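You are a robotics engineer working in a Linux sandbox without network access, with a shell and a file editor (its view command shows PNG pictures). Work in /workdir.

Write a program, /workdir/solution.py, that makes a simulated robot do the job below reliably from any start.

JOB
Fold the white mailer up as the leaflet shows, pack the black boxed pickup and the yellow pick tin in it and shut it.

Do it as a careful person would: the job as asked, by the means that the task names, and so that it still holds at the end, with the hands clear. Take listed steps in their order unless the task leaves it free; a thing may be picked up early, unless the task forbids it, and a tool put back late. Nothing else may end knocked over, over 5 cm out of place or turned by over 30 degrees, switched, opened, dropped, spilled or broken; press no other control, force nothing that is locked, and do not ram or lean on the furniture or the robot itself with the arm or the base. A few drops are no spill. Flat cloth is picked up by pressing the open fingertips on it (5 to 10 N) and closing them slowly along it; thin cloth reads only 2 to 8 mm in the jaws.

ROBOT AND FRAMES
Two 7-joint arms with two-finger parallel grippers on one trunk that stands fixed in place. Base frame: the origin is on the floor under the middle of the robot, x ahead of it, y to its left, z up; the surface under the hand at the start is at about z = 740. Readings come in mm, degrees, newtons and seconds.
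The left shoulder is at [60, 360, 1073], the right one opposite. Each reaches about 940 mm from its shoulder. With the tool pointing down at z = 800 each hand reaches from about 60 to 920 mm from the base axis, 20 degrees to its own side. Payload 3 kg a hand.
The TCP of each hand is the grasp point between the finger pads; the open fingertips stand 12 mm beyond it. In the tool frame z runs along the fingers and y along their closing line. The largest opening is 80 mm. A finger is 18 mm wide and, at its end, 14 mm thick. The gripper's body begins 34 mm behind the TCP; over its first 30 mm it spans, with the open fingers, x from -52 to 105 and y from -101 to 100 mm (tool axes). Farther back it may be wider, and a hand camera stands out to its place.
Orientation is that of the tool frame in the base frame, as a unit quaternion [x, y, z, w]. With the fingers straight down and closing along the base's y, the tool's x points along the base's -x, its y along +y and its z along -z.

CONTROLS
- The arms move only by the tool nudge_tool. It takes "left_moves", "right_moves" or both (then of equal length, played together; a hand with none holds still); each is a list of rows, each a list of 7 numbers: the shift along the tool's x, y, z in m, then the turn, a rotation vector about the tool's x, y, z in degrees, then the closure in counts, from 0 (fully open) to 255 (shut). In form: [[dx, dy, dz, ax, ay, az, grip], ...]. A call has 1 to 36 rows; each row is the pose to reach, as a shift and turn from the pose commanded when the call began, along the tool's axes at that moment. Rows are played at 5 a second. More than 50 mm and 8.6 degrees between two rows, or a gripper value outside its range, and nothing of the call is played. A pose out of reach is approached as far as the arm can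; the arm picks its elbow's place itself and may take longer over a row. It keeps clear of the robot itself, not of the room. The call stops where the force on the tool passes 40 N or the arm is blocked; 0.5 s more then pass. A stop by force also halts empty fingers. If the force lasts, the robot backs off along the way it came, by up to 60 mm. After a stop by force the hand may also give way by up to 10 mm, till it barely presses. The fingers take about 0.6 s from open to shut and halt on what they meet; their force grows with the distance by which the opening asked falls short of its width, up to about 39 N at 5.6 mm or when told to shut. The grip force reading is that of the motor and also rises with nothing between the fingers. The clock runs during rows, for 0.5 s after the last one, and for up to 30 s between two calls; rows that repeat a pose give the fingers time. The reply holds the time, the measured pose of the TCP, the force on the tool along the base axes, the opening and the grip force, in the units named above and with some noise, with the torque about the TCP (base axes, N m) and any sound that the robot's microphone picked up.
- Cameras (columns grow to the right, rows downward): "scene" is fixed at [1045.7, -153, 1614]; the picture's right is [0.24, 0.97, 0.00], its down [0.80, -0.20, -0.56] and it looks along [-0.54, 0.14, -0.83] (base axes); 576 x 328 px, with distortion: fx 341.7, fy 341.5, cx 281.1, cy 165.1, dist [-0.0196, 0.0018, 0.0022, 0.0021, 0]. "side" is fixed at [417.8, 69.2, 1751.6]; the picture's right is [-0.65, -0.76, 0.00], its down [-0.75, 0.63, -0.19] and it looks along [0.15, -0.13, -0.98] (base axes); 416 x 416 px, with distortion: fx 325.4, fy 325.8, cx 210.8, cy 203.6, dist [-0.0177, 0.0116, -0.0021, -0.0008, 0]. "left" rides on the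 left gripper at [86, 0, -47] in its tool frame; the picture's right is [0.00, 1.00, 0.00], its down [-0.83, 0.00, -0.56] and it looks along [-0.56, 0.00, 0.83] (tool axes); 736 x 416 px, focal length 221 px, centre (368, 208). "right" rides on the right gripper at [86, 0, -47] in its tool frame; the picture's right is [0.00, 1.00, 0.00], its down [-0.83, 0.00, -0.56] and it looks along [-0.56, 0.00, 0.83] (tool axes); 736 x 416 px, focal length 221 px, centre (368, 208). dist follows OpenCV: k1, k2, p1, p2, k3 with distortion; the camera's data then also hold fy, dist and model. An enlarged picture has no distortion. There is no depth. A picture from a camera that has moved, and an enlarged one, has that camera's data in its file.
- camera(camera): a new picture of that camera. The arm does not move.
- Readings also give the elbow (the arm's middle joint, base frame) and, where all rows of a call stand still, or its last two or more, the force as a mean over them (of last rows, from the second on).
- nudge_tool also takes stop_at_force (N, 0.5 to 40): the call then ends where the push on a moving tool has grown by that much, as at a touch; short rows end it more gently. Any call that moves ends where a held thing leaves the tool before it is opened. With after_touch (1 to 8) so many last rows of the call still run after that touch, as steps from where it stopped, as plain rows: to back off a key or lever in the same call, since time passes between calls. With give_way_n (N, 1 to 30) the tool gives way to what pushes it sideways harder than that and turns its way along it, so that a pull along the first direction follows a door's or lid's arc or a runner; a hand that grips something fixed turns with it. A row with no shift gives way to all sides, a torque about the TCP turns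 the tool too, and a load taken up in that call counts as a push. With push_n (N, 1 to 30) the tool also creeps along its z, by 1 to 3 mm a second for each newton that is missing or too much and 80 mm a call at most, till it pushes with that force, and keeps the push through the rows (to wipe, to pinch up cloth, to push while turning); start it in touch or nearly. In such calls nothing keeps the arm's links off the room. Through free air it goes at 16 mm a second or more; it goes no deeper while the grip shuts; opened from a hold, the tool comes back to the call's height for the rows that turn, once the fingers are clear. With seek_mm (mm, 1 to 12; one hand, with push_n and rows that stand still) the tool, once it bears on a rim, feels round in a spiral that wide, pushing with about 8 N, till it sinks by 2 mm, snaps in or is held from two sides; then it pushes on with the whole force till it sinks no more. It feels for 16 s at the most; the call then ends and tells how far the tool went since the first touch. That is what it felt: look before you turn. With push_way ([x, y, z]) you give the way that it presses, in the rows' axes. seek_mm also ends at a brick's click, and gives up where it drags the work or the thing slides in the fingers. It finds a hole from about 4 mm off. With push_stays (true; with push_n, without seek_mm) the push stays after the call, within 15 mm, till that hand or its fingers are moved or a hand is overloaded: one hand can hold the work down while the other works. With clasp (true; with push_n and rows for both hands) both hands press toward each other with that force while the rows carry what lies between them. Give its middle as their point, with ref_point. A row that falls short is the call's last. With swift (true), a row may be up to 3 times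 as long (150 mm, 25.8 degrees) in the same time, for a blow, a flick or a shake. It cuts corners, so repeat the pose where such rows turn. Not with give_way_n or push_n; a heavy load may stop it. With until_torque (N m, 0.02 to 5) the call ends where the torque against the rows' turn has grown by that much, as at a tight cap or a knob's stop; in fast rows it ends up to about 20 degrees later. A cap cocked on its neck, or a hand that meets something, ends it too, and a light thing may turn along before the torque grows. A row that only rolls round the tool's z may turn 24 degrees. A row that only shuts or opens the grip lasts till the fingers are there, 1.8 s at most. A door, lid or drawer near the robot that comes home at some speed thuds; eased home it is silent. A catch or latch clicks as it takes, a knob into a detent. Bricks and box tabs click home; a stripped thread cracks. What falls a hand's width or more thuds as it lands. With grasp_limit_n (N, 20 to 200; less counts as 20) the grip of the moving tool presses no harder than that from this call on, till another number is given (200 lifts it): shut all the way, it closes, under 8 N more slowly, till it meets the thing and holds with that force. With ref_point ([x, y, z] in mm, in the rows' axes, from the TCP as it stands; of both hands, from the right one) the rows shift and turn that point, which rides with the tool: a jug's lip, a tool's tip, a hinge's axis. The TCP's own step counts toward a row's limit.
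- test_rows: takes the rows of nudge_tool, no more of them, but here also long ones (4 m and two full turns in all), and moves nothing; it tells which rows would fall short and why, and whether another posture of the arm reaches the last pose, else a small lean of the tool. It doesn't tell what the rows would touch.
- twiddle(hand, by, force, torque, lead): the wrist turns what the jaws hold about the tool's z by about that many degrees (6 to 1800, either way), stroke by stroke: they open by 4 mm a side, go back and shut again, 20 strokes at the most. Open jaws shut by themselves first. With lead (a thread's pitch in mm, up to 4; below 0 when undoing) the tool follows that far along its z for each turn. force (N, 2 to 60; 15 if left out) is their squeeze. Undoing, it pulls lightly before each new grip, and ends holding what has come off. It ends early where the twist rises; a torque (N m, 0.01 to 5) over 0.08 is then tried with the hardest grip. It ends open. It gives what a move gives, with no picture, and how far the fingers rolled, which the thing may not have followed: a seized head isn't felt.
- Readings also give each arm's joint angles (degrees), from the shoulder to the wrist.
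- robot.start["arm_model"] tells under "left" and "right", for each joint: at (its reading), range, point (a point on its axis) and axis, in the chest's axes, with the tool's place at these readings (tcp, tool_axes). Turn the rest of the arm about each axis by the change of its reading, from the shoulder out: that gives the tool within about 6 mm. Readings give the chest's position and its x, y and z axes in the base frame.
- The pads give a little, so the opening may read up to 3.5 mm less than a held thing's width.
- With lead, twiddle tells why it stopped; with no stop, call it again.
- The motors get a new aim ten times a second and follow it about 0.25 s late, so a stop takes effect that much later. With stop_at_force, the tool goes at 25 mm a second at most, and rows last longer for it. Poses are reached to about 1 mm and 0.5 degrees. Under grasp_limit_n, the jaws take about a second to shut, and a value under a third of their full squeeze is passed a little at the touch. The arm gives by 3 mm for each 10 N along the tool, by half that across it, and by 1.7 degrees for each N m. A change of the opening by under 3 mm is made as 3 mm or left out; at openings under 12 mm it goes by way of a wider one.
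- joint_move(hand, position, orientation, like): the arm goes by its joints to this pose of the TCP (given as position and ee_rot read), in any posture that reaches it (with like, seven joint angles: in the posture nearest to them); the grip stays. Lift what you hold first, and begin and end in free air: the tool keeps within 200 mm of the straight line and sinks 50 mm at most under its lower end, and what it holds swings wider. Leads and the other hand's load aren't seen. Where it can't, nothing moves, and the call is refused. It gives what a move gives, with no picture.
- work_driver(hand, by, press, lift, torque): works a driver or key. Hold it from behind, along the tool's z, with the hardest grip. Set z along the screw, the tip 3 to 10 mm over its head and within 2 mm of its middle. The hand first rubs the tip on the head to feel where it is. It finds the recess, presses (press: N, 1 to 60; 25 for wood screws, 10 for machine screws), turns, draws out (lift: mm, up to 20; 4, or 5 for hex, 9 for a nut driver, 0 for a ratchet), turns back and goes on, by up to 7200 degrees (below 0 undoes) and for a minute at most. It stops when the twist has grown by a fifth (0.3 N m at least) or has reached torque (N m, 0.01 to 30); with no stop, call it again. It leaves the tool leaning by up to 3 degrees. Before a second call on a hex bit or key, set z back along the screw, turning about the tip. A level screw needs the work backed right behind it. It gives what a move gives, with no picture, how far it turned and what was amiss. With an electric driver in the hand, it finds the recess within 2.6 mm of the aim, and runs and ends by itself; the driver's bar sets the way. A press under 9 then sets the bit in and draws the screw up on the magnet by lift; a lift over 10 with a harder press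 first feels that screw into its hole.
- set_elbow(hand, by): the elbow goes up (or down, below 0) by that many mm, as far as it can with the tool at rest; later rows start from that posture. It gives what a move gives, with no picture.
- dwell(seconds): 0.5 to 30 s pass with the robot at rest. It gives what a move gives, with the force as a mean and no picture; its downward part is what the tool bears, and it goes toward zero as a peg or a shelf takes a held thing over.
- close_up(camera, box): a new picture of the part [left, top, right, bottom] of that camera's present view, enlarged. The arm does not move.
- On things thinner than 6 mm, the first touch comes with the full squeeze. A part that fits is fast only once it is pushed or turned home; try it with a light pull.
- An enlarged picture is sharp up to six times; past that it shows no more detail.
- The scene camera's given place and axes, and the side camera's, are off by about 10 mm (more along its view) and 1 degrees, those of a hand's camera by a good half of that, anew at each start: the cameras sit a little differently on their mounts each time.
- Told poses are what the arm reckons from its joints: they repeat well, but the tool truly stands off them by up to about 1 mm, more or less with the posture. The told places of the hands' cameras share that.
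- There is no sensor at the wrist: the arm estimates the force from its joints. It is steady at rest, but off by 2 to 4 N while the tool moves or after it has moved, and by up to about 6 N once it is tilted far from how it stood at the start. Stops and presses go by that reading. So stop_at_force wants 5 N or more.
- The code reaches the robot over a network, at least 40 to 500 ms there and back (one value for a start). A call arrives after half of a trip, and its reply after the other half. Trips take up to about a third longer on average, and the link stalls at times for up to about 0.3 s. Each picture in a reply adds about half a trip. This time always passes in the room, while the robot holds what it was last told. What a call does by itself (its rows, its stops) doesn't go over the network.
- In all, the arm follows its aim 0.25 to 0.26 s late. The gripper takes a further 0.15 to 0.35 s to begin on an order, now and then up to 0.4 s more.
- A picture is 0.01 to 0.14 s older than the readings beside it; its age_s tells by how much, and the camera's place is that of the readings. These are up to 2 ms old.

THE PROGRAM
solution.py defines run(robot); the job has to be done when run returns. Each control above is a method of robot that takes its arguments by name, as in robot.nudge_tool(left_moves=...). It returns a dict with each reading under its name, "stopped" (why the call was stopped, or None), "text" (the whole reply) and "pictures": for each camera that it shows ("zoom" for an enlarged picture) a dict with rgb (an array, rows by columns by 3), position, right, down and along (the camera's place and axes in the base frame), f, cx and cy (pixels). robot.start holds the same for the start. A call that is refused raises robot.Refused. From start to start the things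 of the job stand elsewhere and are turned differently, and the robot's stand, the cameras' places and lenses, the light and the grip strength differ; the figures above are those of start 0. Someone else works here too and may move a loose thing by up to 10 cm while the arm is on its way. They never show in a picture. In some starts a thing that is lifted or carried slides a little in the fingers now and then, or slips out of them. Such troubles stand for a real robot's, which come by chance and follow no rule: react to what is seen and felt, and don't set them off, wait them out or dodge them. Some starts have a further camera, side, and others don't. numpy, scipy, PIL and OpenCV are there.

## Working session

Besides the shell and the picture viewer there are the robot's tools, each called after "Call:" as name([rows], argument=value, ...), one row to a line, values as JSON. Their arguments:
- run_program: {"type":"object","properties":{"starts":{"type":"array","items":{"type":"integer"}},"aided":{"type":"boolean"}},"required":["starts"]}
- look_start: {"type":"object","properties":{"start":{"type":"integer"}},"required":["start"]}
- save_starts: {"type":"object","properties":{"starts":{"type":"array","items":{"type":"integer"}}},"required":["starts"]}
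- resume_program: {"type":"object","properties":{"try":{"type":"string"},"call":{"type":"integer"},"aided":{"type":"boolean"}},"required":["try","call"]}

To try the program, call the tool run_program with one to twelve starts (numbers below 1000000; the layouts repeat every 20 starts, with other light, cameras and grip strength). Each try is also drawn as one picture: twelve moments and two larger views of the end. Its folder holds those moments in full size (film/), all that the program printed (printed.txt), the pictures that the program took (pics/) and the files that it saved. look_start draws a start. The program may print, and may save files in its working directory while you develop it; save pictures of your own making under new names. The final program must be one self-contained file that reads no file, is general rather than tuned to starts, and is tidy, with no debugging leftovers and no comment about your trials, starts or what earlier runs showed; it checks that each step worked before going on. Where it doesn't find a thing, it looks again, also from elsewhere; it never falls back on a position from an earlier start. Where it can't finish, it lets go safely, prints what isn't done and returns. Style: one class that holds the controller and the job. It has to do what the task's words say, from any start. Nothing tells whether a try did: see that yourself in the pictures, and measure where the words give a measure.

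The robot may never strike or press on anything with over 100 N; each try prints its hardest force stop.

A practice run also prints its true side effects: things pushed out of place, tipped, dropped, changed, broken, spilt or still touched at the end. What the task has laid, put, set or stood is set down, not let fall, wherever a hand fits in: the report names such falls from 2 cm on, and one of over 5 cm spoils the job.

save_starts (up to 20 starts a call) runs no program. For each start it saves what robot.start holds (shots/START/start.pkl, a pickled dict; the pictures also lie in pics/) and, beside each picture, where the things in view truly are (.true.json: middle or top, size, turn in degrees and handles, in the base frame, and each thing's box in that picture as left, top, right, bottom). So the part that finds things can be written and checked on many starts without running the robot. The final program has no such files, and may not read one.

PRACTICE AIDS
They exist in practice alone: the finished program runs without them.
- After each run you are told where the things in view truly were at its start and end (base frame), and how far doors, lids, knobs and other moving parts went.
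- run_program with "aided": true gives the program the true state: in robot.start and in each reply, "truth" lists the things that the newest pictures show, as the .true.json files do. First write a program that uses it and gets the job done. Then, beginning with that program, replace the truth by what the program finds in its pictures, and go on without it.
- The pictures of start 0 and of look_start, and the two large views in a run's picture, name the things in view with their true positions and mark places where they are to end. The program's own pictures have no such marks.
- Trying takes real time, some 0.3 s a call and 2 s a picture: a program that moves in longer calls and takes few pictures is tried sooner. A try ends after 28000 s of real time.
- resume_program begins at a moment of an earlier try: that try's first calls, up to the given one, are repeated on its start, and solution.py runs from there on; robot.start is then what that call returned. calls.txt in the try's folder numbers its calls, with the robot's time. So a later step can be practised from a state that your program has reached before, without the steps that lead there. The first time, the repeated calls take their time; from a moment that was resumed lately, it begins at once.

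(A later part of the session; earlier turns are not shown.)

Call:
run_program(starts=[121,123,124,125,127,129,130,132,133,134,136,138], aided=true)

```text
start 121: the program ran to its end; ended at 1654 s after 606 calls; force stops 0; side effects: none; picture: runs/121_start121/film.png
truly, at the start (base frame, mm): white mailer middle [405.0, 93.0, 741.0], turned -86.0 degrees; black boxed pickup middle [484.0, 348.0, 749.0], turned -71.0 degrees; white mailer inside top [409.0, 94.0, 743.0], turned -86.0 degrees; yellow pick tin middle [458.0, -303.0, 748.0], turned -120.0 degrees; white mailer left lid wing middle [564.0, 203.0, 741.0], turned to 0.0 degrees (shut 90.0, open 0.0); white mailer left back ear middle [480.0, 207.0, 741.0], turned to 0.0 degrees (shut 90.0, open 0.0); white mailer left inner wall middle [393.0, 276.0, 741.0], turned to 0.0 degrees (shut 90.0, open 0.0); white mailer left wall top middle [395.0, 244.0, 741.0], turned to 0.0 degrees (shut 90.0, open 0.0); white mailer right lid wing middle [577.0, 6.0, 741.0], turned to 0.0 degrees (shut 90.0, open 0.0); mailer leaflet middle [843.0, 5.0, 873.0], turned -92.0 degrees; white mailer left outer wall middle [397.0, 211.0, 741.0], turned to -0.0 degrees (shut 90.0, open 0.0); white mailer right back ear middle [494.0, -9.0, 741.0], turned to 0.0 degrees (shut 90.0, open 0.0); white mailer lid middle [570.0, 104.0, 741.0], turned to -0.0 degrees (shut 90.0, open 0.0); white mailer right inner wall middle [417.0, -89.0, 741.0], turned to 0.0 degrees (shut 90.0, open 0.0); white mailer back wall middle [488.0, 99.0, 741.0], turned to -0.0 degrees (shut 90.0, open 0.0); white mailer tuck flap middle [648.0, 110.0, 741.0], turned to -0.0 degrees (shut 90.0, open 0.0)
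truly, at the end (base frame, mm): white mailer middle [451.0, -2.0, 741.0], turned -88.0 degrees; black boxed pickup middle [452.0, 28.0, 752.0], turned 3.0 degrees; white mailer inside top [455.0, -1.0, 743.0], turned -88.0 degrees; yellow pick tin middle [447.0, -29.0, 751.0], turned -117.0 degrees; white mailer left wall top middle [448.0, 84.0, 801.0], turned to 87.9 degrees (shut 90.0, open 0.0); white mailer right wall top middle [455.0, -87.0, 801.0], turned to 87.7 degrees (shut 90.0, open 0.0); white mailer left lid wing middle [449.0, 76.0, 777.0], turned to 89.0 degrees (shut 90.0, open 0.0); white mailer left outer wall middle [448.0, 87.0, 771.0], turned to 89.5 degrees (shut 90.0, open 0.0); white mailer right lid wing middle [455.0, -79.0, 777.0], turned to 89.0 degrees (shut 90.0, open 0.0); white mailer right outer wall middle [455.0, -90.0, 771.0], turned to 89.5 degrees (shut 90.0, open 0.0); white mailer left inner wall middle [448.0, 80.0, 772.0], turned to 91.4 degrees (shut 90.0, open 0.0); white mailer left front ear middle [417.0, 82.0, 770.0], turned to 89.5 degrees (shut 90.0, open 0.0); white mailer right back ear middle [484.0, -85.0, 769.0], turned to 89.5 degrees (shut 90.0, open 0.0); white mailer right inner wall middle [455.0, -83.0, 772.0], turned to 91.6 degrees (shut 90.0, open 0.0); white mailer left back ear middle [477.0, 85.0, 769.0], turned to 89.5 degrees (shut 90.0, open 0.0); white mailer right front ear middle [424.0, -88.0, 770.0], turned to 89.5 degrees (shut 90.0, open 0.0)
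truly, parts that move: white mailer left lid wing turns from 90 (shut) to 0 (open) degrees: 0 at the start, 0 to 150.4 on the way, 89 at the end; white mailer left back ear turns from 90 (shut) to 0 (open) degrees: 0 at the start, -18.5 to 142.5 on the way, 89.5 at the end; white mailer left inner wall turns from 90 (shut) to 0 (open) degrees: 0 at the start, 0 to 134 on the way, 91.4 at the end; white mailer left wall top turns from 90 (shut) to 0 (open) degrees: 0 at the start, -5.5 to 89.3 on the way, 87.9 at the end; white mailer right lid wing turns from 90 (shut) to 0 (open) degrees: 0 at the start, 0 to 149.3 on the way, 89 at the end; white mailer left outer wall turns from 90 (shut) to 0 (open) degrees: -0 at the start, -2.1 to 90.5 on the way, 89.5 at the end; white mailer right back ear turns from 90 (shut) to 0 (open) degrees: 0 at the start, -18.5 to 143 on the way, 89.5 at the end; white mailer lid turns from 90 (shut) to 0 (open) degrees: -0 at the start, -1.5 to 91.3 on the way, 91.3 at the end

start 123: the program ran to its end; ended at 1442 s after 576 calls; force stops 0; side effects: none; picture: runs/121_start123/film.png
truly, at the start (base frame, mm): white mailer middle [376.0, -20.0, 741.0], turned -103.0 degrees; black boxed pickup middle [437.0, 247.0, 749.0], turned -49.0 degrees; white mailer inside top [380.0, -21.0, 743.0], turned -103.0 degrees; yellow pick tin middle [442.0, -388.0, 748.0], turned -87.0 degrees; white mailer right lid wing middle [515.0, -154.0, 741.0], turned to 0.0 degrees (shut 90.0, open 0.0); white mailer right back ear middle [431.0, -145.0, 741.0], turned to 0.0 degrees (shut 90.0, open 0.0); white mailer right inner wall middle [334.0, -198.0, 741.0], turned to 0.0 degrees (shut 90.0, open 0.0); white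 mailer right wall top middle [341.0, -167.0, 741.0], turned to 0.0 degrees (shut 90.0, open 0.0); white mailer lid middle [537.0, -58.0, 741.0], turned to -0.0 degrees (shut 90.0, open 0.0); white mailer tuck flap middle [613.0, -76.0, 741.0], turned to -0.0 degrees (shut 90.0, open 0.0); white mailer right outer wall middle [349.0, -135.0, 741.0], turned to -0.0 degrees (shut 90.0, open 0.0); white mailer back wall middle [457.0, -39.0, 741.0], turned to -0.0 degrees (shut 90.0, open 0.0); mailer leaflet middle [770.0, -68.0, 873.0], turned -79.0 degrees; white mailer left lid wing middle [560.0, 38.0, 741.0], turned to 0.0 degrees (shut 90.0, open 0.0); white mailer left back ear middle [481.0, 67.0, 741.0], turned to 0.0 degrees (shut 90.0, open 0.0); white mailer left inner wall middle [418.0, 158.0, 741.0], turned to 0.0 degrees (shut 90.0, open 0.0)
truly, at the end (base frame, mm): white mailer middle [447.0, -72.0, 741.0], turned -91.0 degrees; black boxed pickup middle [446.0, -47.0, 752.0], turned -1.0 degrees; white mailer inside top [451.0, -72.0, 743.0], turned -91.0 degrees; yellow pick tin middle [440.0, -105.0, 751.0], turned -88.0 degrees; white mailer left wall top middle [448.0, 13.0, 801.0], turned to 87.6 degrees (shut 90.0, open 0.0); white mailer right wall top middle [446.0, -157.0, 801.0], turned to 87.8 degrees (shut 90.0, open 0.0); white mailer left lid wing middle [449.0, 5.0, 777.0], turned to 89.0 degrees (shut 90.0, open 0.0); white mailer left outer wall middle [448.0, 16.0, 771.0], turned to 89.5 degrees (shut 90.0, open 0.0); white mailer left front ear middle [417.0, 13.0, 770.0], turned to 89.5 degrees (shut 90.0, open 0.0); white mailer right lid wing middle [447.0, -150.0, 777.0], turned to 89.0 degrees (shut 90.0, open 0.0); white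 mailer left inner wall middle [448.0, 9.0, 772.0], turned to 91.7 degrees (shut 90.0, open 0.0); white mailer right outer wall middle [446.0, -161.0, 771.0], turned to 89.5 degrees (shut 90.0, open 0.0); white mailer right back ear middle [476.0, -158.0, 769.0], turned to 89.5 degrees (shut 90.0, open 0.0); white mailer right inner wall middle [446.0, -154.0, 772.0], turned to 91.5 degrees (shut 90.0, open 0.0); white mailer left back ear middle [478.0, 13.0, 769.0], turned to 89.5 degrees (shut 90.0, open 0.0); white mailer right front ear middle [415.0, -157.0, 770.0], turned to 89.5 degrees (shut 90.0, open 0.0)
truly, parts that move: white mailer right lid wing turns from 90 (shut) to 0 (open) degrees: 0 at the start, 0 to 147 on the way, 89 at the end; white mailer right back ear turns from 90 (shut) to 0 (open) degrees: 0 at the start, -22.5 to 138.9 on the way, 89.5 at the end; white mailer right inner wall turns from 90 (shut) to 0 (open) degrees: 0 at the start, 0 to 135.4 on the way, 91.5 at the end; white mailer right wall top turns from 90 (shut) to 0 (open) degrees: 0 at the start, -5.3 to 89.1 on the way, 87.8 at the end; white mailer lid turns from 90 (shut) to 0 (open) degrees: -0 at the start, -1.5 to 91.3 on the way, 91.3 at the end; white mailer tuck flap turns from 90 (shut) to 0 (open) degrees: -0 at the start, -0 to 138 on the way, 88.2 at the end; white mailer right outer wall turns from 90 (shut) to 0 (open) degrees: -0 at the start, -1.8 to 90.6 on the way, 89.5 at the end; white mailer back wall turns from 90 (shut) to 0 (open) degrees: -0 at the start, -0 to 145.9 on the way, 91.2 at the end

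start 124: the program ran to its end; ended at 1503 s after 579 calls; force stops 0; side effects: none; picture: runs/121_start124/film.png
truly, at the start (base frame, mm): white mailer middle [379.0, 7.0, 741.0], turned -36.0 degrees; black boxed pickup middle [352.0, 351.0, 749.0], turned 10.0 degrees; white mailer inside top [381.0, 10.0, 743.0], turned -36.0 degrees; yellow pick tin middle [411.0, -299.0, 748.0], turned -122.0 degrees; white mailer tuck flap middle [522.0, 204.0, 741.0], turned to -0.0 degrees (shut 90.0, open 0.0); white mailer right front ear middle [418.0, -124.0, 741.0], turned to -0.0 degrees (shut 90.0, open 0.0); white mailer right inner wall middle [527.0, -101.0, 741.0], turned to 0.0 degrees (shut 90.0, open 0.0); white mailer right wall top middle [501.0, -82.0, 741.0], turned to 0.0 degrees (shut 90.0, open 0.0); white mailer right outer wall middle [474.0, -63.0, 741.0], turned to -0.0 degrees (shut 90.0, open 0.0); white mailer lid middle [476.0, 141.0, 741.0], turned to -0.0 degrees (shut 90.0, open 0.0); white mailer right lid wing middle [556.0, 83.0, 741.0], turned to 0.0 degrees (shut 90.0, open 0.0); white mailer left lid wing middle [397.0, 199.0, 741.0], turned to 0.0 degrees (shut 90.0, open 0.0); white mailer front wall middle [330.0, -60.0, 741.0], turned to 0.0 degrees (shut 90.0, open 0.0); white mailer right back ear middle [515.0, 9.0, 741.0], turned to 0.0 degrees (shut 90.0, open 0.0); mailer leaflet middle [739.0, -20.0, 873.0], turned -97.0 degrees; napkin middle [882.0, 412.0, 758.0], its own corners [[906.0, 521.0, 741.0], [862.0, 439.0, 742.0], [846.0, 280.0, 741.0], [934.0, 388.0, 741.0]], 26% lying open
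truly, at the end (base frame, mm): white mailer middle [440.0, -6.0, 741.0], turned -93.0 degrees; black boxed pickup middle [443.0, 25.0, 752.0], turned 177.0 degrees; white mailer inside top [444.0, -7.0, 743.0], turned -93.0 degrees; yellow pick tin middle [433.0, -33.0, 751.0], turned -124.0 degrees; white mailer left wall top middle [444.0, 79.0, 801.0], turned to 87.8 degrees (shut 90.0, open 0.0); white mailer right wall top middle [436.0, -92.0, 801.0], turned to 87.6 degrees (shut 90.0, open 0.0); white mailer left lid wing middle [444.0, 71.0, 777.0], turned to 89.0 degrees (shut 90.0, open 0.0); white mailer left outer wall middle [444.0, 82.0, 771.0], turned to 89.5 degrees (shut 90.0, open 0.0); white mailer left front ear middle [413.0, 80.0, 770.0], turned to 89.5 degrees (shut 90.0, open 0.0); white mailer right lid wing middle [437.0, -84.0, 777.0], turned to 89.0 degrees (shut 90.0, open 0.0); white mailer right back ear middle [466.0, -93.0, 769.0], turned to 89.5 degrees (shut 90.0, open 0.0); white mailer right outer wall middle [436.0, -95.0, 771.0], turned to 89.5 degrees (shut 90.0, open 0.0); white mailer left inner wall middle [444.0, 75.0, 772.0], turned to 91.5 degrees (shut 90.0, open 0.0); white mailer right inner wall middle [437.0, -88.0, 772.0], turned to 91.7 degrees (shut 90.0, open 0.0); white mailer left back ear middle [474.0, 77.0, 769.0], turned to 89.5 degrees (shut 90.0, open 0.0); white mailer right front ear middle [406.0, -90.0, 770.0], turned to 89.5 degrees (shut 90.0, open 0.0)
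truly, parts that move: white mailer tuck flap turns from 90 (shut) to 0 (open) degrees: -0 at the start, -0 to 134.3 on the way, 88.3 at the end; white mailer right front ear turns from 90 (shut) to 0 (open) degrees: -0 at the start, -29.1 to 145.9 on the way, 89.5 at the end; white mailer right inner wall turns from 90 (shut) to 0 (open) degrees: 0 at the start, 0 to 135 on the way, 91.7 at the end; white mailer right wall top turns from 90 (shut) to 0 (open) degrees: 0 at the start, -5.2 to 88.9 on the way, 87.6 at the end; white mailer right outer wall turns from 90 (shut) to 0 (open) degrees: -0 at the start, -1.8 to 90.6 on the way, 89.5 at the end; white mailer lid turns from 90 (shut) to 0 (open) degrees: -0 at the start, -0.2 to 91.3 on the way, 91.3 at the end; white mailer right lid wing turns from 90 (shut) to 0 (open) degrees: 0 at the start, -0.9 to 150.1 on the way, 89 at the end; white mailer left lid wing turns from 90 (shut) to 0 (open) degrees: 0 at the start, 0 to 148.5 on the way, 89 at the end

start 125: the program ran to its end; ended at 1485 s after 596 calls; force stops 0; side effects: none; picture: runs/121_start125/film.png
truly, at the start (base frame, mm): white mailer middle [566.0, 23.0, 741.0], turned -38.0 degrees; black boxed pickup middle [580.0, 334.0, 749.0], turned 82.0 degrees; white mailer inside top [568.0, 26.0, 743.0], turned -38.0 degrees; yellow pick tin middle [566.0, -330.0, 748.0], turned -74.0 degrees; white mailer left back ear middle [530.0, 155.0, 741.0], turned to 0.0 degrees (shut 90.0, open 0.0); white mailer left lid wing middle [590.0, 214.0, 741.0], turned to 0.0 degrees (shut 90.0, open 0.0); white mailer right front ear middle [601.0, -109.0, 741.0], turned to -0.0 degrees (shut 90.0, open 0.0); white mailer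 left inner wall middle [421.0, 136.0, 741.0], turned to 0.0 degrees (shut 90.0, open 0.0); white mailer left wall top middle [447.0, 116.0, 741.0], turned to 0.0 degrees (shut 90.0, open 0.0); white mailer right inner wall middle [710.0, -90.0, 741.0], turned to 0.0 degrees (shut 90.0, open 0.0); white mailer left outer wall middle [472.0, 96.0, 741.0], turned to -0.0 degrees (shut 90.0, open 0.0); white mailer right wall top middle [685.0, -70.0, 741.0], turned to 0.0 degrees (shut 90.0, open 0.0); white mailer right outer wall middle [659.0, -50.0, 741.0], turned to -0.0 degrees (shut 90.0, open 0.0); white mailer lid middle [667.0, 154.0, 741.0], turned to -0.0 degrees (shut 90.0, open 0.0); white mailer back wall middle [617.0, 89.0, 741.0], turned to -0.0 degrees (shut 90.0, open 0.0); white mailer tuck flap middle [715.0, 215.0, 741.0], turned to -0.0 degrees (shut 90.0, open 0.0)
truly, at the end (base frame, mm): white mailer middle [449.0, -25.0, 741.0], turned -86.0 degrees; black boxed pickup middle [446.0, 5.0, 752.0], turned -176.0 degrees; white mailer inside top [453.0, -25.0, 743.0], turned -86.0 degrees; yellow pick tin middle [444.0, -52.0, 751.0], turned -70.0 degrees; white mailer right wall top middle [455.0, -110.0, 801.0], turned to 88.0 degrees (shut 90.0, open 0.0); white mailer left wall top middle [443.0, 60.0, 801.0], turned to 87.7 degrees (shut 90.0, open 0.0); white mailer right lid wing middle [455.0, -102.0, 777.0], turned to 89.0 degrees (shut 90.0, open 0.0); white mailer right outer wall middle [455.0, -114.0, 771.0], turned to 89.5 degrees (shut 90.0, open 0.0); white mailer left lid wing middle [445.0, 52.0, 777.0], turned to 89.0 degrees (shut 90.0, open 0.0); white mailer left outer wall middle [443.0, 63.0, 771.0], turned to 89.5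 degrees (shut 90.0, open 0.0); white mailer right back ear middle [484.0, -108.0, 769.0], turned to 89.5 degrees (shut 90.0, open 0.0); white mailer right inner wall middle [455.0, -106.0, 772.0], turned to 91.3 degrees (shut 90.0, open 0.0); white mailer left inner wall middle [443.0, 56.0, 772.0], turned to 91.6 degrees (shut 90.0, open 0.0); white mailer left front ear middle [413.0, 58.0, 770.0], turned to 89.5 degrees (shut 90.0, open 0.0); white mailer right front ear middle [424.0, -112.0, 770.0], turned to 89.5 degrees (shut 90.0, open 0.0); white mailer left back ear middle [473.0, 62.0, 769.0], turned to 89.5 degrees (shut 90.0, open 0.0)
truly, parts that move: white mailer left back ear turns from 90 (shut) to 0 (open) degrees: 0 at the start, -22.8 to 142.7 on the way, 89.5 at the end; white mailer left lid wing turns from 90 (shut) to 0 (open) degrees: 0 at the start, 0 to 148.4 on the way, 89 at the end; white mailer right front ear turns from 90 (shut) to 0 (open) degrees: -0 at the start, -23.9 to 148.7 on the way, 89.5 at the end; white mailer left inner wall turns from 90 (shut) to 0 (open) degrees: 0 at the start, 0 to 134.7 on the way, 91.6 at the end; white mailer left wall top turns from 90 (shut) to 0 (open) degrees: 0 at the start, -5.6 to 89.1 on the way, 87.7 at the end; white mailer right inner wall turns from 90 (shut) to 0 (open) degrees: 0 at the start, 0 to 135.6 on the way, 91.3 at the end; white mailer left outer wall turns from 90 (shut) to 0 (open) degrees: -0 at the start, -2.1 to 90.6 on the way, 89.5 at the end; white mailer right wall top turns from 90 (shut) to 0 (open) degrees: 0 at the start, -5.5 to 89.3 on the way, 88 at the end

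start 127: the program ran to its end; ended at 1448 s after 574 calls; force stops 0; side effects: none; picture: runs/121_start127/film.png
truly, at the start (base frame, mm): white mailer middle [429.0, -197.0, 741.0], turned -81.0 degrees; black boxed pickup middle [462.0, 218.0, 749.0], turned 147.0 degrees; white mailer inside top [432.0, -197.0, 743.0], turned -81.0 degrees; yellow pick tin middle [499.0, -472.0, 748.0], turned -105.0 degrees; white mailer right inner wall middle [458.0, -378.0, 741.0], turned to 0.0 degrees (shut 90.0, open 0.0); white mailer right wall top middle [453.0, -346.0, 741.0], turned to 0.0 degrees (shut 90.0, open 0.0); white mailer right back ear middle [527.0, -291.0, 741.0], turned to 0.0 degrees (shut 90.0, open 0.0); white mailer right outer wall middle [448.0, -314.0, 741.0], turned to -0.0 degrees (shut 90.0, open 0.0); white mailer right lid wing middle [608.0, -268.0, 741.0], turned to 0.0 degrees (shut 90.0, open 0.0); white mailer right front ear middle [365.0, -318.0, 741.0], turned to -0.0 degrees (shut 90.0, open 0.0); white mailer left lid wing middle [576.0, -73.0, 741.0], turned to 0.0 degrees (shut 90.0, open 0.0); white mailer back wall middle [511.0, -184.0, 741.0], turned to -0.0 degrees (shut 90.0, open 0.0); white mailer left back ear middle [492.0, -77.0, 741.0], turned to 0.0 degrees (shut 90.0, open 0.0); white mailer lid middle [592.0, -170.0, 741.0], turned to -0.0 degrees (shut 90.0, open 0.0); mailer leaflet middle [853.0, -126.0, 873.0], turned -76.0 degrees; white mailer tuck flap middle [669.0, -158.0, 741.0], turned to -0.0 degrees (shut 90.0, open 0.0)
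truly, at the end (base frame, mm): white mailer middle [457.0, -100.0, 741.0], turned -87.0 degrees; black boxed pickup middle [461.0, -72.0, 752.0], turned -176.0 degrees; white mailer inside top [461.0, -100.0, 743.0], turned -87.0 degrees; yellow pick tin middle [455.0, -129.0, 751.0], turned -57.0 degrees; white mailer left wall top middle [453.0, -15.0, 801.0], turned to 87.3 degrees (shut 90.0, open 0.0); white mailer right wall top middle [462.0, -186.0, 801.0], turned to 88.1 degrees (shut 90.0, open 0.0); white mailer left lid wing middle [454.0, -23.0, 777.0], turned to 89.0 degrees (shut 90.0, open 0.0); white mailer left outer wall middle [452.0, -12.0, 771.0], turned to 89.5 degrees (shut 90.0, open 0.0); white mailer right lid wing middle [462.0, -178.0, 777.0], turned to 89.0 degrees (shut 90.0, open 0.0); white mailer right outer wall middle [462.0, -189.0, 771.0], turned to 89.5 degrees (shut 90.0, open 0.0); white mailer left inner wall middle [453.0, -19.0, 772.0], turned to 92.0 degrees (shut 90.0, open 0.0); white mailer right back ear middle [491.0, -184.0, 769.0], turned to 89.5 degrees (shut 90.0, open 0.0); white mailer left front ear middle [422.0, -17.0, 770.0], turned to 89.5 degrees (shut 90.0, open 0.0); white mailer right inner wall middle [462.0, -182.0, 772.0], turned to 91.2 degrees (shut 90.0, open 0.0); white mailer left back ear middle [482.0, -14.0, 769.0], turned to 89.5 degrees (shut 90.0, open 0.0); white mailer right front ear middle [431.0, -187.0, 770.0], turned to 89.5 degrees (shut 90.0, open 0.0)
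truly, parts that move: white mailer right inner wall turns from 90 (shut) to 0 (open) degrees: 0 at the start, 0 to 135 on the way, 91.2 at the end; white mailer right wall top turns from 90 (shut) to 0 (open) degrees: 0 at the start, -5.6 to 89.4 on the way, 88.1 at the end; white mailer right back ear turns from 90 (shut) to 0 (open) degrees: 0 at the start, -24 to 143.5 on the way, 89.5 at the end; white mailer right outer wall turns from 90 (shut) to 0 (open) degrees: -0 at the start, -2.2 to 90.6 on the way, 89.5 at the end; white mailer right lid wing turns from 90 (shut) to 0 (open) degrees: 0 at the start, 0 to 147.6 on the way, 89 at the end; white mailer right front ear turns from 90 (shut) to 0 (open) degrees: -0 at the start, -27.4 to 148.4 on the way, 89.5 at the end; white mailer left lid wing turns from 90 (shut) to 0 (open) degrees: 0 at the start, 0 to 148.2 on the way, 89 at the end; white mailer back wall turns from 90 (shut) to 0 (open) degrees: -0 at the start, -0.1 to 146.4 on the way, 91.2 at the end

start 129: the program ran to its end; ended at 1685 s after 596 calls; force stops 0; side effects: none; picture: runs/121_start129/film.png
truly, at the start (base frame, mm): white mailer middle [553.0, 79.0, 741.0], turned -104.0 degrees; black boxed pickup middle [640.0, 368.0, 749.0], turned 36.0 degrees; white mailer inside top [557.0, 78.0, 743.0], turned -104.0 degrees; yellow pick tin middle [644.0, -305.0, 748.0], turned -75.0 degrees; white mailer right inner wall middle [508.0, -99.0, 741.0], turned to 0.0 degrees (shut 90.0, open 0.0); white mailer right wall top middle [516.0, -67.0, 741.0], turned to 0.0 degrees (shut 90.0, open 0.0); white mailer right outer wall middle [524.0, -35.0, 741.0], turned to -0.0 degrees (shut 90.0, open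 0.0); white mailer right back ear middle [606.0, -46.0, 741.0], turned to 0.0 degrees (shut 90.0, open 0.0); white mailer left inner wall middle [597.0, 257.0, 741.0], turned to 0.0 degrees (shut 90.0, open 0.0); white mailer left wall top middle [590.0, 225.0, 741.0], turned to 0.0 degrees (shut 90.0, open 0.0); white mailer right front ear middle [447.0, -6.0, 741.0], turned to -0.0 degrees (shut 90.0, open 0.0); white mailer right lid wing middle [690.0, -57.0, 741.0], turned to 0.0 degrees (shut 90.0, open 0.0); white mailer left outer wall middle [582.0, 193.0, 741.0], turned to -0.0 degrees (shut 90.0, open 0.0); white mailer left back ear middle [659.0, 164.0, 741.0], turned to 0.0 degrees (shut 90.0, open 0.0); white mailer left front ear middle [500.0, 204.0, 741.0], turned to -0.0 degrees (shut 90.0, open 0.0); white mailer back wall middle [634.0, 59.0, 741.0], turned to -0.0 degrees (shut 90.0, open 0.0)
truly, at the end (base frame, mm): white mailer middle [487.0, -27.0, 741.0], turned -89.0 degrees; black boxed pickup middle [494.0, 3.0, 752.0], turned 2.0 degrees; white mailer inside top [491.0, -27.0, 743.0], turned -89.0 degrees; yellow pick tin middle [484.0, -56.0, 751.0], turned -74.0 degrees; white mailer left wall top middle [486.0, 58.0, 801.0], turned to 87.6 degrees (shut 90.0, open 0.0); white mailer right wall top middle [489.0, -113.0, 801.0], turned to 88.0 degrees (shut 90.0, open 0.0); white mailer left lid wing middle [487.0, 50.0, 777.0], turned to 89.0 degrees (shut 90.0, open 0.0); white mailer left outer wall middle [486.0, 61.0, 771.0], turned to 89.5 degrees (shut 90.0, open 0.0); white mailer left front ear middle [455.0, 57.0, 770.0], turned to 89.5 degrees (shut 90.0, open 0.0); white mailer right lid wing middle [490.0, -105.0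, 777.0], turned to 89.0 degrees (shut 90.0, open 0.0); white mailer left inner wall middle [486.0, 54.0, 772.0], turned to 91.7 degrees (shut 90.0, open 0.0); white mailer right outer wall middle [489.0, -116.0, 771.0], turned to 89.5 degrees (shut 90.0, open 0.0); white mailer right back ear middle [519.0, -112.0, 769.0], turned to 89.5 degrees (shut 90.0, open 0.0); white mailer right inner wall middle [489.0, -109.0, 772.0], turned to 91.3 degrees (shut 90.0, open 0.0); white mailer left back ear middle [515.0, 58.0, 769.0], turned to 89.5 degrees (shut 90.0, open 0.0); white mailer right front ear middle [458.0, -113.0, 770.0], turned to 89.5 degrees (shut 90.0, open 0.0)
truly, parts that move: white mailer right inner wall turns from 90 (shut) to 0 (open) degrees: 0 at the start, 0 to 135.4 on the way, 91.3 at the end; white mailer right wall top turns from 90 (shut) to 0 (open) degrees: 0 at the start, -5.6 to 89.3 on the way, 88 at the end; white mailer right outer wall turns from 90 (shut) to 0 (open) degrees: -0 at the start, -2.2 to 90.6 on the way, 89.5 at the end; white mailer right back ear turns from 90 (shut) to 0 (open) degrees: 0 at the start, -19.9 to 142.7 on the way, 89.5 at the end; white mailer left inner wall turns from 90 (shut) to 0 (open) degrees: 0 at the start, 0 to 134.9 on the way, 91.7 at the end; white mailer left wall top turns from 90 (shut) to 0 (open) degrees: 0 at the start, -5.6 to 88.9 on the way, 87.6 at the end; white mailer right front ear turns from 90 (shut) to 0 (open) degrees: -0 at the start, -23.2 to 147.1 on the way, 89.5 at the end; white mailer right lid wing turns from 90 (shut) to 0 (open) degrees: 0 at the start, 0 to 149 on the way, 89 at the end

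start 130: the program ran to its end; ended at 1652 s after 582 calls; force stops 0; side effects: none; picture: runs/121_start130/film.png
truly, at the start (base frame, mm): white mailer middle [365.0, -65.0, 741.0], turned -88.0 degrees; black boxed pickup middle [401.0, 261.0, 749.0], turned -76.0 degrees; white mailer inside top [369.0, -65.0, 743.0], turned -88.0 degrees; yellow pick tin middle [391.0, -375.0, 748.0], turned -94.0 degrees; white mailer left lid wing middle [528.0, 39.0, 741.0], turned to 0.0 degrees (shut 90.0, open 0.0); white mailer right lid wing middle [534.0, -158.0, 741.0], turned to 0.0 degrees (shut 90.0, open 0.0); white mailer right inner wall middle [371.0, -248.0, 741.0], turned to 0.0 degrees (shut 90.0, open 0.0); white mailer right back ear middle [451.0, -171.0, 741.0], turned to 0.0 degrees (shut 90.0, open 0.0); white mailer left back ear middle [444.0, 46.0, 741.0], turned to 0.0 degrees (shut 90.0, open 0.0); white mailer right wall top middle [370.0, -216.0, 741.0], turned to 0.0 degrees (shut 90.0, open 0.0); mailer leaflet middle [736.0, -120.0, 873.0], turned -92.0 degrees; white mailer right outer wall middle [369.0, -183.0, 741.0], turned to -0.0 degrees (shut 90.0, open 0.0); white mailer tuck flap middle [609.0, -57.0, 741.0], turned to -0.0 degrees (shut 90.0, open 0.0); white mailer left inner wall middle [360.0, 118.0, 741.0], turned to 0.0 degrees (shut 90.0, open 0.0); white mailer lid middle [531.0, -59.0, 741.0], turned to -0.0 degrees (shut 90.0, open 0.0); white mailer left wall top middle [361.0, 86.0, 741.0], turned to 0.0 degrees (shut 90.0, open 0.0)
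truly, at the end (base frame, mm): white mailer middle [438.0, -58.0, 741.0], turned -90.0 degrees; black boxed pickup middle [441.0, -29.0, 752.0], turned 1.0 degrees; white mailer inside top [442.0, -58.0, 743.0], turned -90.0 degrees; yellow pick tin middle [435.0, -87.0, 751.0], turned 131.0 degrees; white mailer left wall top middle [438.0, 27.0, 801.0], turned to 87.9 degrees (shut 90.0, open 0.0); white mailer right wall top middle [438.0, -143.0, 801.0], turned to 87.7 degrees (shut 90.0, open 0.0); white mailer left lid wing middle [439.0, 19.0, 777.0], turned to 89.0 degrees (shut 90.0, open 0.0); white mailer left outer wall middle [438.0, 30.0, 771.0], turned to 89.5 degrees (shut 90.0, open 0.0); white mailer right lid wing middle [439.0, -136.0, 777.0], turned to 89.0 degrees (shut 90.0, open 0.0); white mailer left front ear middle [407.0, 27.0, 770.0], turned to 89.5 degrees (shut 90.0, open 0.0); white mailer right outer wall middle [438.0, -147.0, 771.0], turned to 89.5 degrees (shut 90.0, open 0.0); white mailer left inner wall middle [438.0, 23.0, 772.0], turned to 91.4 degrees (shut 90.0, open 0.0); white mailer right back ear middle [468.0, -143.0, 769.0], turned to 89.5 degrees (shut 90.0, open 0.0); white mailer right inner wall middle [438.0, -140.0, 772.0], turned to 91.6 degrees (shut 90.0, open 0.0); white mailer left back ear middle [468.0, 27.0, 769.0], turned to 89.5 degrees (shut 90.0, open 0.0); white mailer right front ear middle [407.0, -143.0, 770.0], turned to 89.5 degrees (shut 90.0, open 0.0)
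truly, parts that move: white mailer left lid wing turns from 90 (shut) to 0 (open) degrees: 0 at the start, 0 to 148.4 on the way, 89 at the end; white mailer right lid wing turns from 90 (shut) to 0 (open) degrees: 0 at the start, 0 to 148.2 on the way, 89 at the end; white mailer right inner wall turns from 90 (shut) to 0 (open) degrees: 0 at the start, 0 to 134.8 on the way, 91.6 at the end; white mailer right back ear turns from 90 (shut) to 0 (open) degrees: 0 at the start, -23.1 to 142.8 on the way, 89.5 at the end; white mailer left back ear turns from 90 (shut) to 0 (open) degrees: 0 at the start, -23.1 to 142.5 on the way, 89.5 at the end; white mailer right wall top turns from 90 (shut) to 0 (open) degrees: 0 at the start, -5.6 to 89.1 on the way, 87.7 at the end; white mailer right outer wall turns from 90 (shut) to 0 (open) degrees: -0 at the start, -2.1 to 90.6 on the way, 89.5 at the end; white mailer tuck flap turns from 90 (shut) to 0 (open) degrees: -0 at the start, -0 to 140.3 on the way, 88.3 at the end

start 132: the program ran to its end; ended at 1398 s after 562 calls; force stops 0; side effects: none; picture: runs/121_start132/film.png
truly, at the start (base frame, mm): white mailer middle [326.0, -136.0, 741.0], turned -96.0 degrees; black boxed pickup middle [449.0, 160.0, 749.0], turned -12.0 degrees; white mailer inside top [330.0, -136.0, 743.0], turned -96.0 degrees; yellow pick tin middle [430.0, -504.0, 748.0], turned -117.0 degrees; white mailer right inner wall middle [309.0, -318.0, 741.0], turned to 0.0 degrees (shut 90.0, open 0.0); white mailer left lid wing middle [501.0, -54.0, 741.0], turned to 0.0 degrees (shut 90.0, open 0.0); white mailer right lid wing middle [482.0, -250.0, 741.0], turned to 0.0 degrees (shut 90.0, open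 0.0); white mailer right back ear middle [398.0, -252.0, 741.0], turned to 0.0 degrees (shut 90.0, open 0.0); white mailer right wall top middle [312.0, -286.0, 741.0], turned to 0.0 degrees (shut 90.0, open 0.0); white mailer tuck flap middle [569.0, -159.0, 741.0], turned to -0.0 degrees (shut 90.0, open 0.0); white mailer left back ear middle [418.0, -36.0, 741.0], turned to 0.0 degrees (shut 90.0, open 0.0); white mailer right outer wall middle [315.0, -253.0, 741.0], turned to -0.0 degrees (shut 90.0, open 0.0); mailer leaflet middle [786.0, -195.0, 873.0], turned -92.0 degrees; white mailer lid middle [491.0, -152.0, 741.0], turned to -0.0 degrees (shut 90.0, open 0.0); white mailer back wall middle [409.0, -144.0, 741.0], turned to -0.0 degrees (shut 90.0, open 0.0); white mailer left inner wall middle [344.0, 46.0, 741.0], turned to 0.0 degrees (shut 90.0, open 0.0)
truly, at the end (base frame, mm): white mailer middle [439.0, -147.0, 741.0], turned -94.0 degrees; black boxed pickup middle [443.0, -119.0, 752.0], turned -4.0 degrees; white mailer inside top [443.0, -147.0, 743.0], turned -94.0 degrees; yellow pick tin middle [436.0, -175.0, 751.0], turned -76.0 degrees; white mailer left wall top middle [444.0, -62.0, 801.0], turned to 87.7 degrees (shut 90.0, open 0.0); white mailer right wall top middle [433.0, -232.0, 801.0], turned to 88.1 degrees (shut 90.0, open 0.0); white mailer left lid wing middle [444.0, -70.0, 777.0], turned to 89.0 degrees (shut 90.0, open 0.0); white mailer left outer wall middle [444.0, -59.0, 771.0], turned to 89.5 degrees (shut 90.0, open 0.0); white mailer left front ear middle [413.0, -60.0, 770.0], turned to 89.5 degrees (shut 90.0, open 0.0); white mailer left inner wall middle [444.0, -66.0, 772.0], turned to 91.6 degrees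 (shut 90.0, open 0.0); white mailer right back ear middle [463.0, -234.0, 769.0], turned to 89.5 degrees (shut 90.0, open 0.0); white mailer right lid wing middle [434.0, -225.0, 777.0], turned to 89.0 degrees (shut 90.0, open 0.0); white mailer right outer wall middle [433.0, -236.0, 771.0], turned to 89.5 degrees (shut 90.0, open 0.0); white mailer right inner wall middle [434.0, -228.0, 772.0], turned to 91.2 degrees (shut 90.0, open 0.0); white mailer left back ear middle [473.0, -64.0, 769.0], turned to 89.5 degrees (shut 90.0, open 0.0); white mailer right front ear middle [403.0, -230.0, 770.0], turned to 89.5 degrees (shut 90.0, open 0.0)
truly, parts that move: white mailer right inner wall turns from 90 (shut) to 0 (open) degrees: 0 at the start, 0 to 134.5 on the way, 91.2 at the end; white mailer left lid wing turns from 90 (shut) to 0 (open) degrees: 0 at the start, 0 to 149.5 on the way, 89 at the end; white mailer right lid wing turns from 90 (shut) to 0 (open) degrees: 0 at the start, 0 to 148.5 on the way, 89 at the end; white mailer right back ear turns from 90 (shut) to 0 (open) degrees: 0 at the start, -25.9 to 142.6 on the way, 89.5 at the end; white mailer right wall top turns from 90 (shut) to 0 (open) degrees: 0 at the start, -5.6 to 89.4 on the way, 88.1 at the end; white mailer tuck flap turns from 90 (shut) to 0 (open) degrees: -0 at the start, -0 to 143.4 on the way, 88.3 at the end; white mailer left back ear turns from 90 (shut) to 0 (open) degrees: 0 at the start, -25.9 to 145 on the way, 89.5 at the end; white mailer right outer wall turns from 90 (shut) to 0 (open) degrees: -0 at the start, -2.2 to 90.6 on the way, 89.5 at the end

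start 133: the program ran to its end; ended at 1436 s after 566 calls; force stops 0; side effects: none; picture: runs/121_start133/film.png
truly, at the start (base frame, mm): white mailer middle [387.0, -48.0, 741.0], turned -63.0 degrees; black boxed pickup middle [454.0, 294.0, 749.0], turned -133.0 degrees; white mailer inside top [390.0, -46.0, 743.0], turned -63.0 degrees; yellow pick tin middle [404.0, -318.0, 748.0], turned -84.0 degrees; white mailer right inner wall middle [469.0, -212.0, 741.0], turned to 0.0 degrees (shut 90.0, open 0.0); white mailer tuck flap middle [605.0, 61.0, 741.0], turned to -0.0 degrees (shut 90.0, open 0.0); white mailer right wall top middle [454.0, -183.0, 741.0], turned to 0.0 degrees (shut 90.0, open 0.0); white mailer right outer wall middle [440.0, -154.0, 741.0], turned to -0.0 degrees (shut 90.0, open 0.0); white mailer left lid wing middle [491.0, 114.0, 741.0], turned to 0.0 degrees (shut 90.0, open 0.0); white mailer right front ear middle [362.0, -182.0, 741.0], turned to -0.0 degrees (shut 90.0, open 0.0); white mailer lid middle [535.0, 26.0, 741.0], turned to -0.0 degrees (shut 90.0, open 0.0); white mailer right back ear middle [509.0, -109.0, 741.0], turned to 0.0 degrees (shut 90.0, open 0.0); mailer leaflet middle [803.0, -56.0, 873.0], turned -90.0 degrees; white mailer left back ear middle [412.0, 86.0, 741.0], turned to 0.0 degrees (shut 90.0, open 0.0); white mailer right lid wing middle [579.0, -62.0, 741.0], turned to 0.0 degrees (shut 90.0, open 0.0); white mailer front wall middle [312.0, -85.0, 741.0], turned to 0.0 degrees (shut 90.0, open 0.0)
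truly, at the end (base frame, mm): white mailer middle [444.0, -22.0, 741.0], turned -85.0 degrees; black boxed pickup middle [446.0, 6.0, 752.0], turned 6.0 degrees; white mailer inside top [448.0, -22.0, 743.0], turned -85.0 degrees; yellow pick tin middle [447.0, -50.0, 751.0], turned 145.0 degrees; white mailer left wall top middle [438.0, 63.0, 801.0], turned to 87.6 degrees (shut 90.0, open 0.0); white mailer right wall top middle [451.0, -107.0, 801.0], turned to 87.8 degrees (shut 90.0, open 0.0); white mailer left lid wing middle [439.0, 55.0, 777.0], turned to 89.0 degrees (shut 90.0, open 0.0); white mailer left outer wall middle [437.0, 66.0, 771.0], turned to 89.5 degrees (shut 90.0, open 0.0); white mailer right lid wing middle [451.0, -99.0, 777.0], turned to 89.0 degrees (shut 90.0, open 0.0); white mailer right outer wall middle [451.0, -110.0, 771.0], turned to 89.5 degrees (shut 90.0, open 0.0); white mailer left inner wall middle [438.0, 59.0, 772.0], turned to 91.7 degrees (shut 90.0, open 0.0); white mailer right back ear middle [481.0, -105.0, 769.0], turned to 89.5 degrees (shut 90.0, open 0.0); white mailer right inner wall middle [451.0, -103.0, 772.0], turned to 91.5 degrees (shut 90.0, open 0.0); white mailer left front ear middle [407.0, 60.0, 770.0], turned to 89.5 degrees (shut 90.0, open 0.0); white mailer left back ear middle [467.0, 65.0, 769.0], turned to 89.5 degrees (shut 90.0, open 0.0); white mailer right front ear middle [420.0, -109.0, 770.0], turned to 89.5 degrees (shut 90.0, open 0.0)
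truly, parts that move: white mailer right inner wall turns from 90 (shut) to 0 (open) degrees: 0 at the start, 0 to 135.2 on the way, 91.5 at the end; white mailer tuck flap turns from 90 (shut) to 0 (open) degrees: -0 at the start, -0 to 154.4 on the way, 88.3 at the end; white mailer right wall top turns from 90 (shut) to 0 (open) degrees: 0 at the start, -5.6 to 89.1 on the way, 87.8 at the end; white mailer right outer wall turns from 90 (shut) to 0 (open) degrees: -0 at the start, -2.2 to 90.6 on the way, 89.5 at the end; white mailer left lid wing turns from 90 (shut) to 0 (open) degrees: 0 at the start, 0 to 147.5 on the way, 89 at the end; white mailer right front ear turns from 90 (shut) to 0 (open) degrees: -0 at the start, -27.8 to 149.8 on the way, 89.5 at the end; white mailer lid turns from 90 (shut) to 0 (open) degrees: -0 at the start, -1.4 to 91.3 on the way, 91.2 at the end; white mailer right back ear turns from 90 (shut) to 0 (open) degrees: 0 at the start, -23.2 to 145.2 on the way, 89.5 at the end

start 134: the program ran to its end; ended at 1770 s after 604 calls; force stops 0; side effects: none; picture: runs/121_start134/film.png
truly, at the start (base frame, mm): white mailer middle [383.0, -221.0, 741.0], turned -79.0 degrees; black boxed pickup middle [414.0, 122.0, 749.0], turned -39.0 degrees; white mailer inside top [387.0, -220.0, 743.0], turned -79.0 degrees; yellow pick tin middle [399.0, -518.0, 748.0], turned -103.0 degrees; white mailer left back ear middle [442.0, -99.0, 741.0], turned to 0.0 degrees (shut 90.0, open 0.0); white mailer left wall top middle [353.0, -73.0, 741.0], turned to 0.0 degrees (shut 90.0, open 0.0); white mailer left outer wall middle [360.0, -106.0, 741.0], turned to -0.0 degrees (shut 90.0, open 0.0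); white mailer left inner wall middle [347.0, -42.0, 741.0], turned to 0.0 degrees (shut 90.0, open 0.0); white mailer right inner wall middle [419.0, -401.0, 741.0], turned to 0.0 degrees (shut 90.0, open 0.0); white mailer left lid wing middle [526.0, -92.0, 741.0], turned to 0.0 degrees (shut 90.0, open 0.0); white mailer left front ear middle [281.0, -131.0, 741.0], turned to -0.0 degrees (shut 90.0, open 0.0); white mailer right wall top middle [413.0, -369.0, 741.0], turned to 0.0 degrees (shut 90.0, open 0.0); white mailer back wall middle [465.0, -205.0, 741.0], turned to -0.0 degrees (shut 90.0, open 0.0); white mailer right front ear middle [324.0, -344.0, 741.0], turned to -0.0 degrees (shut 90.0, open 0.0); white mailer right outer wall middle [406.0, -337.0, 741.0], turned to -0.0 degrees (shut 90.0, open 0.0); white mailer lid middle [545.0, -189.0, 741.0], turned to -0.0 degrees (shut 90.0, open 0.0)
truly, at the end (base frame, mm): white mailer middle [454.0, -183.0, 741.0], turned -89.0 degrees; black boxed pickup middle [458.0, -152.0, 752.0], turned 0.0 degrees; white mailer inside top [458.0, -183.0, 743.0], turned -89.0 degrees; yellow pick tin middle [450.0, -209.0, 751.0], turned -57.0 degrees; white mailer left wall top middle [453.0, -97.0, 801.0], turned to 87.2 degrees (shut 90.0, open 0.0); white mailer right wall top middle [455.0, -268.0, 801.0], turned to 88.3 degrees (shut 90.0, open 0.0); white mailer left lid wing middle [454.0, -105.0, 777.0], turned to 89.0 degrees (shut 90.0, open 0.0); white mailer right lid wing middle [456.0, -260.0, 777.0], turned to 89.0 degrees (shut 90.0, open 0.0); white mailer left outer wall middle [453.0, -94.0, 771.0], turned to 89.5 degrees (shut 90.0, open 0.0); white mailer right outer wall middle [455.0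, -271.0, 771.0], turned to 89.5 degrees (shut 90.0, open 0.0); white mailer right back ear middle [485.0, -267.0, 769.0], turned to 89.5 degrees (shut 90.0, open 0.0); white mailer left front ear middle [423.0, -98.0, 770.0], turned to 89.5 degrees (shut 90.0, open 0.0); white mailer left inner wall middle [453.0, -101.0, 772.0], turned to 92.0 degrees (shut 90.0, open 0.0); white mailer right inner wall middle [455.0, -264.0, 772.0], turned to 91.0 degrees (shut 90.0, open 0.0); white mailer left back ear middle [483.0, -97.0, 769.0], turned to 89.5 degrees (shut 90.0, open 0.0); white mailer right front ear middle [424.0, -268.0, 770.0], turned to 89.5 degrees (shut 90.0, open 0.0)
truly, parts that move: white mailer left back ear turns from 90 (shut) to 0 (open) degrees: 0 at the start, -22.9 to 140.7 on the way, 89.5 at the end; white mailer left wall top turns from 90 (shut) to 0 (open) degrees: 0 at the start, -5.7 to 88.6 on the way, 87.2 at the end; white mailer left outer wall turns from 90 (shut) to 0 (open) degrees: -0 at the start, -2.2 to 90.6 on the way, 89.5 at the end; white mailer left inner wall turns from 90 (shut) to 0 (open) degrees: 0 at the start, 0 to 133.7 on the way, 92 at the end; white mailer right inner wall turns from 90 (shut) to 0 (open) degrees: 0 at the start, 0 to 137 on the way, 91 at the end; white mailer left lid wing turns from 90 (shut) to 0 (open) degrees: 0 at the start, 0 to 146.3 on the way, 89 at the end; white mailer left front ear turns from 90 (shut) to 0 (open) degrees: -0 at the start, -27.8 to 147.8 on the way, 89.5 at the end; white mailer right wall top turns from 90 (shut) to 0 (open) degrees: 0 at the start, -5.6 to 89.6 on the way, 88.3 at the end

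start 136: the program ran to its end; ended at 1631 s after 581 calls; force stops 0; side effects: none; picture: runs/121_start136/film.png
truly, at the start (base frame, mm): white mailer middle [385.0, -114.0, 741.0], turned -100.0 degrees; black boxed pickup middle [455.0, 170.0, 749.0], turned 96.0 degrees; white mailer inside top [389.0, -115.0, 743.0], turned -100.0 degrees; yellow pick tin middle [431.0, -429.0, 748.0], turned -98.0 degrees; white mailer left back ear middle [485.0, -21.0, 741.0], turned to 0.0 degrees (shut 90.0, open 0.0); white mailer left inner wall middle [417.0, 66.0, 741.0], turned to 0.0 degrees (shut 90.0, open 0.0); white mailer left wall top middle [411.0, 35.0, 741.0], turned to 0.0 degrees (shut 90.0, open 0.0); white mailer left outer wall middle [406.0, 2.0, 741.0], turned to -0.0 degrees (shut 90.0, open 0.0); white mailer left lid wing middle [566.0, -45.0, 741.0], turned to 0.0 degrees (shut 90.0, open 0.0); white mailer left front ear middle [323.0, 7.0, 741.0], turned to -0.0 degrees (shut 90.0, open 0.0); white mailer back wall middle [468.0, -128.0, 741.0], turned to -0.0 degrees (shut 90.0, open 0.0); white mailer right inner wall middle [354.0, -294.0, 741.0], turned to 0.0 degrees (shut 90.0, open 0.0); white mailer lid middle [549.0, -142.0, 741.0], turned to -0.0 degrees (shut 90.0, open 0.0); white mailer right back ear middle [448.0, -235.0, 741.0], turned to 0.0 degrees (shut 90.0, open 0.0); white mailer right wall top middle [360.0, -263.0, 741.0], turned to 0.0 degrees (shut 90.0, open 0.0); white mailer right outer wall middle [365.0, -230.0, 741.0], turned to -0.0 degrees (shut 90.0, open 0.0)
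truly, at the end (base frame, mm): white mailer middle [450.0, -149.0, 741.0], turned -93.0 degrees; black boxed pickup middle [452.0, -119.0, 752.0], turned 177.0 degrees; white mailer inside top [454.0, -149.0, 743.0], turned -93.0 degrees; yellow pick tin middle [446.0, -176.0, 751.0], turned -56.0 degrees; white mailer left wall top middle [454.0, -64.0, 801.0], turned to 87.4 degrees (shut 90.0, open 0.0); white mailer right wall top middle [446.0, -234.0, 801.0], turned to 88.0 degrees (shut 90.0, open 0.0); white mailer left lid wing middle [455.0, -72.0, 777.0], turned to 89.0 degrees (shut 90.0, open 0.0); white mailer left outer wall middle [454.0, -61.0, 771.0], turned to 89.5 degrees (shut 90.0, open 0.0); white mailer left front ear middle [424.0, -63.0, 770.0], turned to 89.5 degrees (shut 90.0, open 0.0); white mailer left inner wall middle [454.0, -68.0, 772.0], turned to 91.9 degrees (shut 90.0, open 0.0); white mailer right lid wing middle [447.0, -226.0, 777.0], turned to 89.0 degrees (shut 90.0, open 0.0); white mailer right back ear middle [476.0, -236.0, 769.0], turned to 89.5 degrees (shut 90.0, open 0.0); white mailer right outer wall middle [446.0, -238.0, 771.0], turned to 89.5 degrees (shut 90.0, open 0.0); white mailer right inner wall middle [446.0, -230.0, 772.0], turned to 91.3 degrees (shut 90.0, open 0.0); white mailer left back ear middle [484.0, -65.0, 769.0], turned to 89.5 degrees (shut 90.0, open 0.0); white mailer right front ear middle [416.0, -233.0, 770.0], turned to 89.5 degrees (shut 90.0, open 0.0)
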